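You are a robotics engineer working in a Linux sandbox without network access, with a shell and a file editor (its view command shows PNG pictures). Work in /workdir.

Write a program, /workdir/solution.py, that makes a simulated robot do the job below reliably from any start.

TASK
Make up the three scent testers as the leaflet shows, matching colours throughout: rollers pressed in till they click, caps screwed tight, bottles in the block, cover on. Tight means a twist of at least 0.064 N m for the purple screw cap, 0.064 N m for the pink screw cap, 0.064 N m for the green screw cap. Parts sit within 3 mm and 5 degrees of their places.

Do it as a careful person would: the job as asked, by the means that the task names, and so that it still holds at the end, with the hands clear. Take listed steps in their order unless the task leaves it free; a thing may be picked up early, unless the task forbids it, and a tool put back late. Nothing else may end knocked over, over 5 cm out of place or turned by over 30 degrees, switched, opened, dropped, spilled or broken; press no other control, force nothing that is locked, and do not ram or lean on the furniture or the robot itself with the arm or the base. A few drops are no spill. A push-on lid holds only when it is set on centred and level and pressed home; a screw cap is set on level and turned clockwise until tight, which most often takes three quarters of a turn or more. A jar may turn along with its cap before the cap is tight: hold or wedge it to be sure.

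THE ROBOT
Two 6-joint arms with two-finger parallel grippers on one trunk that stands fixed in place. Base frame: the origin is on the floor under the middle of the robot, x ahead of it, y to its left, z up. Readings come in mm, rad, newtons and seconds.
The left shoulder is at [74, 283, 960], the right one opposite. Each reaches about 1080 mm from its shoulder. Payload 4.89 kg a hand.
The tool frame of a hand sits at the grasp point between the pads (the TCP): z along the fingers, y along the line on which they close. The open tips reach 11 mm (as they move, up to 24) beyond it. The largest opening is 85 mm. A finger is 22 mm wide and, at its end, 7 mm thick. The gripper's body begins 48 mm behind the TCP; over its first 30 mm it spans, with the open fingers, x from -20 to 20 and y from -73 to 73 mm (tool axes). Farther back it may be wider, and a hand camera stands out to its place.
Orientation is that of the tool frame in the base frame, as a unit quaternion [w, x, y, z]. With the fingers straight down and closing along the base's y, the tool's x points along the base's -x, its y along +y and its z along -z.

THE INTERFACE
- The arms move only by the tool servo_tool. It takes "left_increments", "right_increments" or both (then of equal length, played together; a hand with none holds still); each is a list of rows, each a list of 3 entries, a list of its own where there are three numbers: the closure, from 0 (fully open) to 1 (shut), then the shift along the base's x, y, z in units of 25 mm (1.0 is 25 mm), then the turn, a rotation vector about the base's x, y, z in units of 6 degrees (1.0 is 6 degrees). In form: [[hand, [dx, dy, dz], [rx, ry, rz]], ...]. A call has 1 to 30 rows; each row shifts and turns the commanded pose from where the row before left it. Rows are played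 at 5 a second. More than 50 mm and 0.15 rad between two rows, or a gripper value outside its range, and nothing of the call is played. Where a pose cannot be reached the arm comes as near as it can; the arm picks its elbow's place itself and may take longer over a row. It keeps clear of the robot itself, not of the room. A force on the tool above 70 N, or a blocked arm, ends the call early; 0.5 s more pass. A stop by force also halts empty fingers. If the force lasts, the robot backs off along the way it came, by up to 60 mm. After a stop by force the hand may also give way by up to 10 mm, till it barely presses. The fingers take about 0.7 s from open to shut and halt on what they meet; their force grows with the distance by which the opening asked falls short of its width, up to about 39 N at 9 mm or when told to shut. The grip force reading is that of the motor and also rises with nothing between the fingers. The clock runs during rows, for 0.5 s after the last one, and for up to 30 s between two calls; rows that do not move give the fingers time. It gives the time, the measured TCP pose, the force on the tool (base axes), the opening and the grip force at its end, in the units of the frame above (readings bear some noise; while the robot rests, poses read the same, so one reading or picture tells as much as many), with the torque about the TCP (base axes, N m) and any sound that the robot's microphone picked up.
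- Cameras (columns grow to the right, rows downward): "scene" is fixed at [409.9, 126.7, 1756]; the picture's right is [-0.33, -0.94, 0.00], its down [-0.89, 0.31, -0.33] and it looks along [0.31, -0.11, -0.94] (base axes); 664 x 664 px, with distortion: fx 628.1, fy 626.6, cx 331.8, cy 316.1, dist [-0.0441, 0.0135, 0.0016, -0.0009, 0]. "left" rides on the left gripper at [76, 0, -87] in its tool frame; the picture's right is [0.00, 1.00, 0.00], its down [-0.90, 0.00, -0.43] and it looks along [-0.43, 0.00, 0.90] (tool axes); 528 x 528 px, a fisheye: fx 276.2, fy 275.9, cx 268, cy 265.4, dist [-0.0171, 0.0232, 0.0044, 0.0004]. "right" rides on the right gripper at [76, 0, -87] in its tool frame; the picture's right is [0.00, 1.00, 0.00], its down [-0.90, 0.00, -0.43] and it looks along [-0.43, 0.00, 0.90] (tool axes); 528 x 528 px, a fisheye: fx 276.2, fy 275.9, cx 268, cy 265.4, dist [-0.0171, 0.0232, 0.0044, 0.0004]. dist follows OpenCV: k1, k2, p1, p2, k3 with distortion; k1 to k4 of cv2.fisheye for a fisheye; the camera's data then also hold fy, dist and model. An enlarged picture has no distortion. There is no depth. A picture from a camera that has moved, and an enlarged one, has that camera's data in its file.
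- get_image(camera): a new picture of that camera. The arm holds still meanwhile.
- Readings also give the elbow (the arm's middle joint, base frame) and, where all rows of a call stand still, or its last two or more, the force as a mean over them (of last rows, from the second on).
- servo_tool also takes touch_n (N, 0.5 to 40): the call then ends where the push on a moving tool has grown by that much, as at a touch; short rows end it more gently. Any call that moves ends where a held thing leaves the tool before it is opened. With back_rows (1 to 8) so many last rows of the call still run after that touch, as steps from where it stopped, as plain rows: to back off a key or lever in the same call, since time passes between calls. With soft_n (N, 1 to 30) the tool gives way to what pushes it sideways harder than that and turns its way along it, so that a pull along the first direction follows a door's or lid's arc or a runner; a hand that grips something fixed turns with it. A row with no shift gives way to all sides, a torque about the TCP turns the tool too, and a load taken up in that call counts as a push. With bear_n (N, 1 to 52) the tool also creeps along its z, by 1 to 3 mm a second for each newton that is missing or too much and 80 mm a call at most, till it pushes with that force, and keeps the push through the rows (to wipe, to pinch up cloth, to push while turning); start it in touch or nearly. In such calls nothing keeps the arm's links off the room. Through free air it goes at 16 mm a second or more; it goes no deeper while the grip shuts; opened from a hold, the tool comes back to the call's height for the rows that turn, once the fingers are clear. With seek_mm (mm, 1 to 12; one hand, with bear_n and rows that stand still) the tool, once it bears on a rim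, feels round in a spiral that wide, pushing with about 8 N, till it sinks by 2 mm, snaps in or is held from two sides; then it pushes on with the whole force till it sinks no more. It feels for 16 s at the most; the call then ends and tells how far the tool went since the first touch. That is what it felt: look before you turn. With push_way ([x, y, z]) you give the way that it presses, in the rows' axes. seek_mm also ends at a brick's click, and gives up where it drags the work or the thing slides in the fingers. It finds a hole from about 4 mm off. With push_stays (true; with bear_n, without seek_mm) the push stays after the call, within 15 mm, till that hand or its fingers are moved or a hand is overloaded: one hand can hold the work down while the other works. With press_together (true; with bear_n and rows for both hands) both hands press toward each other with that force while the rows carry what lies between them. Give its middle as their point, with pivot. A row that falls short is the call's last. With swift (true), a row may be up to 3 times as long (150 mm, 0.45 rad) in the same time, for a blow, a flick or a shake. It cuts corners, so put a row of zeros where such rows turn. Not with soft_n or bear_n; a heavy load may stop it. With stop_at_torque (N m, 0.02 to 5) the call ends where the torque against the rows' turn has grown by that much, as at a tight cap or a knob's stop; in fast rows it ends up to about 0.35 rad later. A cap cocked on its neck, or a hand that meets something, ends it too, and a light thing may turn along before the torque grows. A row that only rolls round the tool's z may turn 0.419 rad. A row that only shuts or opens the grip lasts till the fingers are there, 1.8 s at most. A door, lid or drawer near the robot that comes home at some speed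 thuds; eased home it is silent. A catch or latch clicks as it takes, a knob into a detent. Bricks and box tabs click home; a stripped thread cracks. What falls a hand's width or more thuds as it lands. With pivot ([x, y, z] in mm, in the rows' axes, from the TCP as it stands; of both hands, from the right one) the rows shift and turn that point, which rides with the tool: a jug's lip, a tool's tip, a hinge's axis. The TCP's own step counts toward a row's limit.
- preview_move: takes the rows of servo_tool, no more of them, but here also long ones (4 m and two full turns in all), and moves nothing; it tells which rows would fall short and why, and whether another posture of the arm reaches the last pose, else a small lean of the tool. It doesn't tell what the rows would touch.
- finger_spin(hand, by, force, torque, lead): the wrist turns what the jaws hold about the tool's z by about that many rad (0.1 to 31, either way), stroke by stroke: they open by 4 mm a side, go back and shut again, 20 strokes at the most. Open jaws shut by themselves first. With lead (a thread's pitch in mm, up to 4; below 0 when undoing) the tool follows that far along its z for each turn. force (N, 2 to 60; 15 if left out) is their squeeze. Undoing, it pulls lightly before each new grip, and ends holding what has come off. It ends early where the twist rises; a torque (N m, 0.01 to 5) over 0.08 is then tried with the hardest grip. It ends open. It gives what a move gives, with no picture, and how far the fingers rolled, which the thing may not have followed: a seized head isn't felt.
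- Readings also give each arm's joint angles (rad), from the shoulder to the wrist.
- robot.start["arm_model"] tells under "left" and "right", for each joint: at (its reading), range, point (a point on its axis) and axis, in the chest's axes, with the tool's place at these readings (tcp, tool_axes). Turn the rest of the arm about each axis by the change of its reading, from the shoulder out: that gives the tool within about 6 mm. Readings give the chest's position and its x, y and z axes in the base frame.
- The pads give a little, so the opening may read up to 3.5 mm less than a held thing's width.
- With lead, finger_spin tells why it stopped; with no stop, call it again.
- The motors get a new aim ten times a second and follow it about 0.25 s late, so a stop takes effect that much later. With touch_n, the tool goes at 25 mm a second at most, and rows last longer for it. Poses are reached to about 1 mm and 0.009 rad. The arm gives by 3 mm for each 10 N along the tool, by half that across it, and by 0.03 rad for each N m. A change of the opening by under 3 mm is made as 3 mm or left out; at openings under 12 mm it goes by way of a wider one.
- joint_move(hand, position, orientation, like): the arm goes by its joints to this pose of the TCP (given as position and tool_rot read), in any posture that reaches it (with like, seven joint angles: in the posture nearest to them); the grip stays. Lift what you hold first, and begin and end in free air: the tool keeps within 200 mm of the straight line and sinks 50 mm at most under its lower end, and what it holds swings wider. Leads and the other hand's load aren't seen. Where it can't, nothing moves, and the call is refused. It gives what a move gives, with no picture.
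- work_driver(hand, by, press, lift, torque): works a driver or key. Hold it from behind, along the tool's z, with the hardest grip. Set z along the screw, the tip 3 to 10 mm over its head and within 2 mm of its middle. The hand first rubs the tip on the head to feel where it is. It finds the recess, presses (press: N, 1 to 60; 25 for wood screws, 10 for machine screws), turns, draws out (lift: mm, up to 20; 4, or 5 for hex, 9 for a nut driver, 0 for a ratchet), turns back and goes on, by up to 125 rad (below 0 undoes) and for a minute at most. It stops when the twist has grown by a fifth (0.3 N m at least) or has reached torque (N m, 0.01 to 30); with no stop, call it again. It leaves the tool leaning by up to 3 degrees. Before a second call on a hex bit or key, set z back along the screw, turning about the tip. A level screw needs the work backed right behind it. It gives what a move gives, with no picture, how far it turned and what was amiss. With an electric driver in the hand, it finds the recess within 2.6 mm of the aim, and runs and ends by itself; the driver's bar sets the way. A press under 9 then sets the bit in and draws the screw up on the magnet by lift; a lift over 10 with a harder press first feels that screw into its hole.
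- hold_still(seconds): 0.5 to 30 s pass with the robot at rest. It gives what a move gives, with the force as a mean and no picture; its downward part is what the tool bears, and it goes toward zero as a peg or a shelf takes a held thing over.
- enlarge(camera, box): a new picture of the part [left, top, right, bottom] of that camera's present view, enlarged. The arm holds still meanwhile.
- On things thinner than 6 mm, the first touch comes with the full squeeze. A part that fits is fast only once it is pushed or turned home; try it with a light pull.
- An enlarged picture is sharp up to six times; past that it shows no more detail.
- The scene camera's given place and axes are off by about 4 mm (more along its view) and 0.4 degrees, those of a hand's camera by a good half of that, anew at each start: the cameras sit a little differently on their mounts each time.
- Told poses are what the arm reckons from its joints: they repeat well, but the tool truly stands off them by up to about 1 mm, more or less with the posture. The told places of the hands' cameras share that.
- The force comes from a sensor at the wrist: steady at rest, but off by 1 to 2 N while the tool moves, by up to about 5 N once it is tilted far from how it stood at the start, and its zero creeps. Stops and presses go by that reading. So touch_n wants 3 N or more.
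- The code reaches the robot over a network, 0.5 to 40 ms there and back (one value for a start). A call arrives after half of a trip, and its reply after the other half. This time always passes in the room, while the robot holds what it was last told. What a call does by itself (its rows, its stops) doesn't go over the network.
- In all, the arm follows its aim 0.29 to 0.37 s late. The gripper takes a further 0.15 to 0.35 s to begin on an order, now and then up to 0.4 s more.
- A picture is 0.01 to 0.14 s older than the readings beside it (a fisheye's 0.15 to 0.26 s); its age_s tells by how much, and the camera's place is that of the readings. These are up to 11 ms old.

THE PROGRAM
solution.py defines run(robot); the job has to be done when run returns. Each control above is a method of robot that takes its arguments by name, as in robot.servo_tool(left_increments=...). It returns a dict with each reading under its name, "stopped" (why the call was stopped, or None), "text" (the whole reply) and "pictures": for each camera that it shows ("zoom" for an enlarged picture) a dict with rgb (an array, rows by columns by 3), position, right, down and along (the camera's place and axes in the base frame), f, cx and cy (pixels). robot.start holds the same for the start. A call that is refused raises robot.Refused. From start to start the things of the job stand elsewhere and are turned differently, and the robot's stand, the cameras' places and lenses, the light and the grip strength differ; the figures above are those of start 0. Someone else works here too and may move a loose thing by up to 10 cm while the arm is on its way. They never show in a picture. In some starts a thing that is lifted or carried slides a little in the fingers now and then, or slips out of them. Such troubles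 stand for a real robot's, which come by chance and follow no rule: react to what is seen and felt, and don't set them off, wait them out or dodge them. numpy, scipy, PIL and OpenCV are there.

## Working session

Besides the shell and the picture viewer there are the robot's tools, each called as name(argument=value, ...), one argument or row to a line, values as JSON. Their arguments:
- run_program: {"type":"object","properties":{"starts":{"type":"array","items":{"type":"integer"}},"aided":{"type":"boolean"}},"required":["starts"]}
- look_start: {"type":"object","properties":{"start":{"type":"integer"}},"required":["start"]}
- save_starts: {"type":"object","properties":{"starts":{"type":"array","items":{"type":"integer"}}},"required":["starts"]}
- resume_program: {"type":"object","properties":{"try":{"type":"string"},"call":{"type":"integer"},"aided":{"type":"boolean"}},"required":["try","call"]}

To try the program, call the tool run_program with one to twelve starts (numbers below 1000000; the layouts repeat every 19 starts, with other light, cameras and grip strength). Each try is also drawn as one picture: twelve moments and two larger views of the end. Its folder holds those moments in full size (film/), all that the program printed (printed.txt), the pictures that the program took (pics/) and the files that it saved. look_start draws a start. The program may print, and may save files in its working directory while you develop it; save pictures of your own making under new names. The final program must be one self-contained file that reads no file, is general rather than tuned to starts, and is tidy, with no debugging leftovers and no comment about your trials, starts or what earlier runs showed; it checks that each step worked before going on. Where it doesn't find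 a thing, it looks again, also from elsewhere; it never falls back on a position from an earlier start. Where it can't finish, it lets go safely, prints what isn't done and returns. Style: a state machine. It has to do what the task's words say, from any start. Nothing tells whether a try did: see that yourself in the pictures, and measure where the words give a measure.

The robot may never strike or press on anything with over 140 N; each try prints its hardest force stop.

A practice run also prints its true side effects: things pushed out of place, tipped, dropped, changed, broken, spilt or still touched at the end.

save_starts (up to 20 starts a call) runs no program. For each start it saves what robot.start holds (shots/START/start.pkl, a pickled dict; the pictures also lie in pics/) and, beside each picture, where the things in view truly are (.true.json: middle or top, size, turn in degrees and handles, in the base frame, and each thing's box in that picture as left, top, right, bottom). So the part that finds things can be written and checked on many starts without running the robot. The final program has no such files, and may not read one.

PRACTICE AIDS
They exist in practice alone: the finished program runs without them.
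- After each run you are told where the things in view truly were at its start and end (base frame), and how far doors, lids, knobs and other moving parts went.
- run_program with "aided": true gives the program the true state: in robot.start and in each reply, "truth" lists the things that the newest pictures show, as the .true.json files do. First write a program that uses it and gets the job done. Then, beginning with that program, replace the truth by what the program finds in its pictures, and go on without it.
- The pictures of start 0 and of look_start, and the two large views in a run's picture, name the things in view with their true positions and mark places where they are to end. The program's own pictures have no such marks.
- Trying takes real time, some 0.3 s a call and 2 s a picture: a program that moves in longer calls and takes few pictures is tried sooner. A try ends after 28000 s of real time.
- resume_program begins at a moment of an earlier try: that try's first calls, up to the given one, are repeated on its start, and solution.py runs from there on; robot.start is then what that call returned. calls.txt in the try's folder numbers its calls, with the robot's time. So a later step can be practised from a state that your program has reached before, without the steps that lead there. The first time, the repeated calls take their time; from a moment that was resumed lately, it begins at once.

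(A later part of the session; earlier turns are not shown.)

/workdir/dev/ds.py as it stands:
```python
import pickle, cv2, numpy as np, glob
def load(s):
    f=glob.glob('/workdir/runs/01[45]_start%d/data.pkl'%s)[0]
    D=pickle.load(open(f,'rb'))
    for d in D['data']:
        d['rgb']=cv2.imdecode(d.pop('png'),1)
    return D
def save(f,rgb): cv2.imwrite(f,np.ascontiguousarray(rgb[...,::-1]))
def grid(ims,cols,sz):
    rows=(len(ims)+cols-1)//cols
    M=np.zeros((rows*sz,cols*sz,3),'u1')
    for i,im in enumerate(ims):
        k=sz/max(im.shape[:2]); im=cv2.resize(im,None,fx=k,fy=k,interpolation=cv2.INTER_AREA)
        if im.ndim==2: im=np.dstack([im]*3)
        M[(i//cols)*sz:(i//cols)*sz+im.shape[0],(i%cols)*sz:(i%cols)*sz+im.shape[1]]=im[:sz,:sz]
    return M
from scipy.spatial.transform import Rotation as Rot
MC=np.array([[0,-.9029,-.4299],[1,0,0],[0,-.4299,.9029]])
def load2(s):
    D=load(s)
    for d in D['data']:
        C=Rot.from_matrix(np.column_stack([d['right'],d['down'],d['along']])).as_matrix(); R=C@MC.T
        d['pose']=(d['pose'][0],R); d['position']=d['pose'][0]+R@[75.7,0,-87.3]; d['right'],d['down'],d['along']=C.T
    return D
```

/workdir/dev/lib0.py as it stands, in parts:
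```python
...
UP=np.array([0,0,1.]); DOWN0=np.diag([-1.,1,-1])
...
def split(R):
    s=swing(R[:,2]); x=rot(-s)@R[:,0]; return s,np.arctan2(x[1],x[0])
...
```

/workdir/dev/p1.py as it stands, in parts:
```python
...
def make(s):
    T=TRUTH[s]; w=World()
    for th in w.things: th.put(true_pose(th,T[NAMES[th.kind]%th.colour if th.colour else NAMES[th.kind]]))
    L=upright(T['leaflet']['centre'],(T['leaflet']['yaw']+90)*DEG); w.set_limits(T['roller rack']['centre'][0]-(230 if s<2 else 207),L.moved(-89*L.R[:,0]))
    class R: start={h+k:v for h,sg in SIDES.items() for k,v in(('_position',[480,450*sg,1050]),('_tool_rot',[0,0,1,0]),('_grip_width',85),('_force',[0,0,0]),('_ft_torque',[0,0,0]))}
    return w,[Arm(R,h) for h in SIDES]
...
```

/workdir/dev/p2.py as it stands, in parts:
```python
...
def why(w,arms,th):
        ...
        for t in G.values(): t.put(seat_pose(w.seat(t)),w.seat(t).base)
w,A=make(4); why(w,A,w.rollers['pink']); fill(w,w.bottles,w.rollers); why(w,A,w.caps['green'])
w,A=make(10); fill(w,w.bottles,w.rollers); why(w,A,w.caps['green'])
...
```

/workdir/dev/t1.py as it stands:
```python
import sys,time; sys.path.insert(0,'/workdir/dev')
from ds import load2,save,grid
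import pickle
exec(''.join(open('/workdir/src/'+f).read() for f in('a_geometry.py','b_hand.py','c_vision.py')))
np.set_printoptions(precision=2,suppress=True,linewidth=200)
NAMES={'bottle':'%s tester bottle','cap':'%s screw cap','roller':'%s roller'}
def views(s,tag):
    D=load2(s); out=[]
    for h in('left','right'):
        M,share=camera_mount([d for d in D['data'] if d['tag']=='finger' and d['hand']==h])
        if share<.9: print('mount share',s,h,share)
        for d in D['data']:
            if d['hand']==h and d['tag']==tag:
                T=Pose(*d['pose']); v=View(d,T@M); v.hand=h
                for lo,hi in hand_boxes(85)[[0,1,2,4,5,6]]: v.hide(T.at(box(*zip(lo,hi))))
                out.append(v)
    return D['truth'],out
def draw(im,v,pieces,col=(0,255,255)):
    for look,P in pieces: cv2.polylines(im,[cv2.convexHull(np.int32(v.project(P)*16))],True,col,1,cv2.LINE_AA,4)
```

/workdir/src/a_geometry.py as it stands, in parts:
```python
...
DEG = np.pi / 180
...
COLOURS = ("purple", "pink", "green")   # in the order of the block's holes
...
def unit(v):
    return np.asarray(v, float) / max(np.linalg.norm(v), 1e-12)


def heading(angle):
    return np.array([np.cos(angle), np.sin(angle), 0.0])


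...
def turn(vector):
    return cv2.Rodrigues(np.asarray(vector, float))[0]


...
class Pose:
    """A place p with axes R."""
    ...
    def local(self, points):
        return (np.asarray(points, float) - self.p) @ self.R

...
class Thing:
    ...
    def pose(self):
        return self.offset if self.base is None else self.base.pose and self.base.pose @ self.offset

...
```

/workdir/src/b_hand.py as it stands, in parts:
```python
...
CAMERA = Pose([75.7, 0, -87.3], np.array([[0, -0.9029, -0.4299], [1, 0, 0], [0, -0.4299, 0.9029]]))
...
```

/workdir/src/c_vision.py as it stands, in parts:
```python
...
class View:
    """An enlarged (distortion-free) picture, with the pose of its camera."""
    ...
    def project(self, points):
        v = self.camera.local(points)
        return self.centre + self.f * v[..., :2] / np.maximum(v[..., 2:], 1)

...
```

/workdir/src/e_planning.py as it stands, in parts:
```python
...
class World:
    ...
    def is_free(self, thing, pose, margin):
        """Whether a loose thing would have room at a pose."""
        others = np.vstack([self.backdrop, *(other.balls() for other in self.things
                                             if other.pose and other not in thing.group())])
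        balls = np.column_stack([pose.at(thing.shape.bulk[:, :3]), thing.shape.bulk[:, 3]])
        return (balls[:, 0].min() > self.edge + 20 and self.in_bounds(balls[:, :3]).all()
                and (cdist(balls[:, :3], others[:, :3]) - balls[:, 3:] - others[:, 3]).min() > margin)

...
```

```bash
cd /workdir && cat > dev/p3.py <<'E'
exec(open('/workdir/dev/p2.py').read().split("w,A=make(4)")[0])
def pert(s):
    w,arms=make(s%19); rng=np.random.default_rng(s)
    for th in [w.block]*(s%2)+list(rng.choice(w.things[3:]+[w.cover],3)):
        for k in range(50):
            P=Pose(th.pose.p+rng.uniform(40,100)*heading(rng.uniform(0,7)),turn(UP*rng.uniform(-1,1)*(1 if th is w.block else 3))@th.pose.R)
            if w.is_free(th,P,12) and min(np.hypot(P.p[0]-60,abs(P.p[1])-420),999)<950: th.put(P); break
    return w,arms
for s,c in((40,'green'),(46,'green'),(48,'pink'),(49,'purple'),(69,'pink')):
    w,A=pert(s); print('##',s,'leaflet',w.leaflet.p,'block',w.block.pose.p,'rack',w.rack.pose.p); why(w,A,w.rollers[c])
E
OMP_NUM_THREADS=1 python3 dev/p3.py | sed 's/np.float64//g' | cut -c1-150 | head -70
```

```text
## 40 leaflet [922.2 -80.2 750. ] block [705. -81. 750.] rack [ 850. -290.  750.]
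green roller [ 882.1 -136.3  757.2] 56.49628518789267
    right 78 slack -23 -38 -26 roll 2.42 {'block': (-3.3), 'cover': (-3.3), 'rack': (-3.3), 'purple bottle': (-8.9), 'pink bottle': (-3.3), 'green bot
    right 94 slack 41 36 38 roll 2.34 {'block': (-6.2), 'cover': (-6.2), 'rack': (-6.2), 'purple bottle': (-6.2), 'pink bottle': (-6.2), 'green bottle
    right -94 slack 41 36 38 roll -0.80 {'block': (-6.2), 'cover': (-6.2), 'rack': (-6.2), 'purple bottle': (-6.2), 'pink bottle': (-6.2), 'green bott
    right 106 slack 85 89 83 roll 2.30 {'block': (-0.1), 'cover': (-0.1), 'rack': (-0.1), 'purple bottle': (-3.9), 'pink bottle': (-0.1), 'green bottl
    right -106 slack 85 89 83 roll -0.84 {'block': (-0.1), 'cover': (-0.1), 'rack': (-0.1), 'purple bottle': (-3.9), 'pink bottle': (-0.1), 'green bot
    right -82 slack -7 -20 -10 roll -0.75 {'block': (-9.2), 'cover': (-9.2), 'rack': (-9.2), 'purple bottle': (-9.2), 'pink bottle': (-9.2), 'green bo
## 46 leaflet [946.  129.6 750. ] block [842. 140. 750.] rack [900. -90. 750.]
green roller [ 852.3 -155.9  757.2] -126.19666515480641
    right 78 slack 145 152 143 roll -0.83 {'pink cap': (-0.8)}
    right 74 slack 158 168 157 roll -0.84 {'pink cap': (-0.5)}
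    right 94 slack 86 81 83 roll -0.78 {'pink cap': (-1.5)}
    right -94 slack 86 81 83 roll 2.36 {'pink cap': (-1.5)}
    right 106 slack 37 24 34 roll -0.73 {'pink cap': (-2.4)}
    right -106 slack 37 24 34 roll 2.41 {'pink cap': (-2.4)}
    right -82 slack 131 135 129 roll 2.32 {'pink cap': (-1.0)}
## 48 leaflet [1009.1   23.9  750. ] block [883.  47. 750.] rack [ 950. -190.  750.]
pink roller [897.3 -99.9 757.2] 38.95015460124746
    right 94 slack 13 8 10 roll 2.68 {'purple roller': (-4.1)}
    right -94 slack 13 8 10 roll -0.46 {'purple roller': (-4.1)}
    right 106 slack 65 71 63 roll 2.66 {'purple roller': (-2.4)}
    right -106 slack 65 71 63 roll -0.48 {'purple roller': (-2.4)}
## 49 leaflet [945. 110. 750.] block [801.9  91.3 750. ] rack [900. -90. 750.]
purple roller [853.1 -48.4 757.2] -82.77241691688032
    left 94 slack -10 -15 -13 roll -2.09 {}
    left -94 slack -10 -15 -13 roll 1.05 {}
    left 106 slack 24 26 21 roll -2.04 {'rack': (0.0)}
    left -106 slack 24 26 21 roll 1.10 {'rack': (0.0)}
    right 78 slack 61 60 59 roll -1.50 {'rack': (0.0)}
    right 74 slack 65 65 63 roll -1.52 {'rack': (0.0)}
    right 94 slack 41 37 38 roll -1.42 {'rack': (0.0)}
    right -94 slack 41 37 38 roll 1.72 {'rack': (0.0)}
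    right 106 slack 23 15 20 roll -1.35 {'rack': (0.0)}
    right -106 slack 23 15 20 roll 1.79 {'rack': (0.0)}
    right -82 slack 57 55 54 roll 1.66 {'rack': (0.0)}
## 69 leaflet [867.   24.4 750. ] block [754.5 -73.5 750. ] rack [ 800. -190.  750.]
pink roller [ 835.  -226.   757.2] -121.99999999999999
    right 78 slack 174 179 172 roll -1.00 {'rack': (0.0)}
    right 74 slack 185 193 184 roll -1.02 {'rack': (0.0)}
    right 94 slack 122 118 119 roll -0.94 {'rack': (0.0)}
    right -94 slack 122 118 119 roll 2.20 {'rack': (0.0)}
    right 106 slack 79 67 76 roll -0.88 {'rack': (0.0)}
    right -106 slack 79 67 76 roll 2.27 {'block': (-13.6), 'cover': (-13.6), 'rack': (-13.6), 'purple bottle': (-13.6), 'pink bottle': (-13.6), 'green
    right -82 slack 162 165 159 roll 2.15 {'rack': (0.0)}
```

```bash
cd /workdir && cat src/e_planning.py | sed -n 75,200p
```

```text
    def score(self, poses, width):
        """How good a series of tool poses is: by the room round them, the reach to spare and the wrist's ease."""
        least = 10.0
        for pose in poses:
            least = min(least, self.gap(pose, width))
            if least < 1:
                return -np.inf
        arms = [posture(self.side, pose) for pose in poses]
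        slack, roll = min(arm.slack for arm in arms), max(abs(arm.roll) for arm in arms)
        return -np.inf if slack < 0 or roll > ROLL_LIMIT - 0.05 else least + min(slack, 30) / 10 - 0.3 * roll ** 2


class World:
    """What is known of the bench and the things on it."""

    def __init__(self):
        self.edge, self.leaflet, self.backdrop = 400.0, None, np.array([[2000, 0, 0, 0]])
        self.block, self.cover, self.rack = Thing("block"), Thing("cover"), Thing("rack")
        self.bottles, self.rollers, self.caps = ({colour: Thing(kind, colour) for colour in COLOURS}
                                                 for kind in ("bottle", "roller", "cap"))
        self.things = [self.block, self.cover, self.rack,
                       *self.bottles.values(), *self.rollers.values(), *self.caps.values()]

    def set_limits(self, edge, leaflet):
        """Take the leaflet's face, and a wall before the clutter behind it, as things to keep away from."""
        across, up = np.meshgrid(np.linspace(-0.5, 0.5, 18) * LEAFLET_WIDTH, np.linspace(0, 1, 14))
        face = np.column_stack([4 + 89 * up.ravel(), across.ravel(), 239 * up.ravel(), np.full(up.size, 14)])
        wall = np.insert(box((190,), np.arange(-800, 801, 50), np.arange(20, 221, 50)), 3, 40, axis=1)
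        self.edge, self.leaflet, self.backdrop = edge, leaflet, np.vstack([face, wall])
        self.backdrop[:, :3] = leaflet.at(self.backdrop[:, :3])

    def in_bounds(self, points):
        """Whether points lie over the part of the bench that is worked on."""
        local = self.leaflet.local(points)
        return (points[..., 0] > self.edge - 5) & (local[..., 0] < np.where(abs(local[..., 1]) < 230, 0, 110))

    def seat(self, thing):
        if thing.kind == "bottle":
            return Seat(self.block, Pose([(COLOURS.index(thing.colour) - 1) * HOLE_PITCH, 0, HOLE_FLOOR]), SUNK["bottle"])
        if thing.kind == "cover":
            return Seat(self.block, Pose(UP * COVER_SEAT), 70.0)
        return Seat(self.bottles[thing.colour], Pose(UP * CAP_REST), 7.0 if thing.kind == "roller" else 22.5)

    @contextmanager
    def assembled(self, apart=None, only=None):
        """In thought, seat all bottles, rollers and caps but one; or only one."""
        with in_thought(self.things):
            for thing in self.things:
                if thing.colour and thing.base is None and thing is not apart and only in (None, thing):
                    thing.put(seat_pose(self.seat(thing)), self.seat(thing).base)
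            yield

    def is_free(self, thing, pose, margin):
        """Whether a loose thing would have room at a pose."""
        others = np.vstack([self.backdrop, *(other.balls() for other in self.things
                                             if other.pose and other not in thing.group())])
        balls = np.column_stack([pose.at(thing.shape.bulk[:, :3]), thing.shape.bulk[:, 3]])
        return (balls[:, 0].min() > self.edge + 20 and self.in_bounds(balls[:, :3]).all()
                and (cdist(balls[:, :3], others[:, :3]) - balls[:, 3:] - others[:, 3]).min() > margin)

    def best_pick(self, arm, thing, lean):
        """Score and spin of the best way for an arm to take a thing at a lean."""
        room = Clearance(self, arm, [thing] if thing is self.block else thing.group())
        grip = grip_pose(thing.kind, thing.grip, lean)

        def score(spin):
            pose = spun(thing.pose, spin) @ grip
            return room.score([pose, pose.backed(HOVER), pose.backed(HOVER / 3), pose.moved(LIFT * UP)], thing.grip.opening)

        return max((score(spin), spin) for spin in spins(thing.kind, thing.pose, lean))

    def best_placing(self, arm, thing, lean, seat):
        """Score and spin of the best way for an arm to put a thing, held at a lean, on a seat."""
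        target = [] if seat.base in (None, self.block) else seat.base.group()
        room, grip = Clearance(self, arm, thing.group() + target), grip_pose(thing.kind, thing.grip, lean)

        def score(spin):
            pose = spun(seat_pose(seat), spin) @ grip
            return room.score([pose, pose.moved(UP * max(seat.depth + 12, LIFT))], thing.grip.width + 8)

        return max((score(spin), spin) for spin in spins(thing.kind, seat_pose(seat), lean))

    def picks(self, arms, thing, makeshift=False):
        """The ways to take a thing as it is now, as plans without a seat."""
        leans = thing.grip.lying + thing.grip.makeshift * makeshift if thing.lying else thing.grip.standing
        ways = [(arm, lean, *self.best_pick(arm, thing, lean), rank)
                for arm in arms for rank, lean in enumerate(leans)]
        return [Plan(score - 1.5 * rank, arm, thing, lean, spin, None)
                for arm, lean, score, spin, rank in ways if score > -np.inf]

    def plans(self, picks, seat, placing):
        """Those picks that can be completed on a seat; placing(arm, lean) gives the score of that."""
        plans = [pick._replace(score=pick.score + placing(pick.arm, pick.lean), seat=seat) for pick in picks]
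        return [plan for plan in plans if plan.score > -np.inf]

    def placer(self, thing, seat):
        return lru_cache(maxsize=None)(lambda arm, lean: self.best_placing(arm, thing, lean, seat)[0])

    def direct_plans(self, arms, thing):
        seat = self.seat(thing)
        return self.plans(self.picks(arms, thing), seat, self.placer(thing, seat))

    def rests(self, thing):
        """Free poses in which a thing could wait on the bench, those handy to the block first."""
        handy = np.array([self.edge + 110, self.block.pose.p[1] / 2 if self.block.pose else 0, 0])
        spots = box(np.arange(self.edge + 50, self.leaflet.p[0] - 40, 35), np.arange(-385, 386, 35), (0,))
        for spot in sorted(spots, key=lambda spot: np.linalg.norm(spot - handy)):
            if thing.colour is None:
                poses = [upright(spot, yaw) for yaw in np.arange(0, 180, 45) * DEG]
            else:
                poses = resting_poses(thing.kind, spot)[thing.kind == "bottle"]
            if self.is_free(thing, upright(spot), 28):
                yield from (pose for pose in poses if self.is_free(thing, pose, 18))

    def relay_plans(self, arms, thing):
        """Plans that set a thing down where it can then be taken straight to its seat."""
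        picks, seat = self.picks(arms, thing, makeshift=True), self.seat(thing)
        with self.assembled(thing, only=seat.base):
            placing, found = self.placer(thing, seat), []
            placings = [placing(arm, lean) for arm in arms for lean in thing.grip.lying + thing.grip.standing]
        if not picks or max(placings) == -np.inf:
            return []
        for pose in itertools.islice(self.rests(thing), 240):
            rest = Seat(None, pose, 0)
            first = self.plans(picks, rest, self.placer(thing, rest))
            with self.assembled(thing):
```

```bash
cd /workdir && cat > dev/c1.py <<'E'
exec(open('/workdir/dev/t1.py').read())
import json
ims=[cv2.imread('/workdir/runs/005_start0/pics/%d_zoom.png'%i)[...,::-1] for i in(111,114,117,125)]
rows={0:[],1:[]}
for s in range(19):
    D=load2(s)
    for d in D['data']:
        if d['tag'] not in('surveyzoom','block'): continue
        v=View(d,Pose(*d['pose'])@CAMERA)
        for c in COLOURS:
            t=D['truth'][c+' screw cap']; P=np.array(t['centre']); u=v.project(P)
            if u.min()<45 or u.max()>480: continue
            k=unit(v.camera.p-P)@heading(t['yaw']*DEG)
            if abs(k)<.3: continue
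            r=int(24*v.f/v.camera.local(P)[2]); x,y=u.astype(int)
            if min(x,y)<r: continue
            rows[int(k>0)].append(cv2.resize(v.rgb[y-r:y+r,x-r:x+r],(150,150),interpolation=cv2.INTER_CUBIC))
print(len(rows[0]),len(rows[1]))
save('/tmp/a.png',np.vstack([grid(ims,4,300),grid(rows[1][::2][:16],8,150),grid(rows[0][::2][:16],8,150)]))
E
python3 dev/c1.py
```

```text
37 25
```

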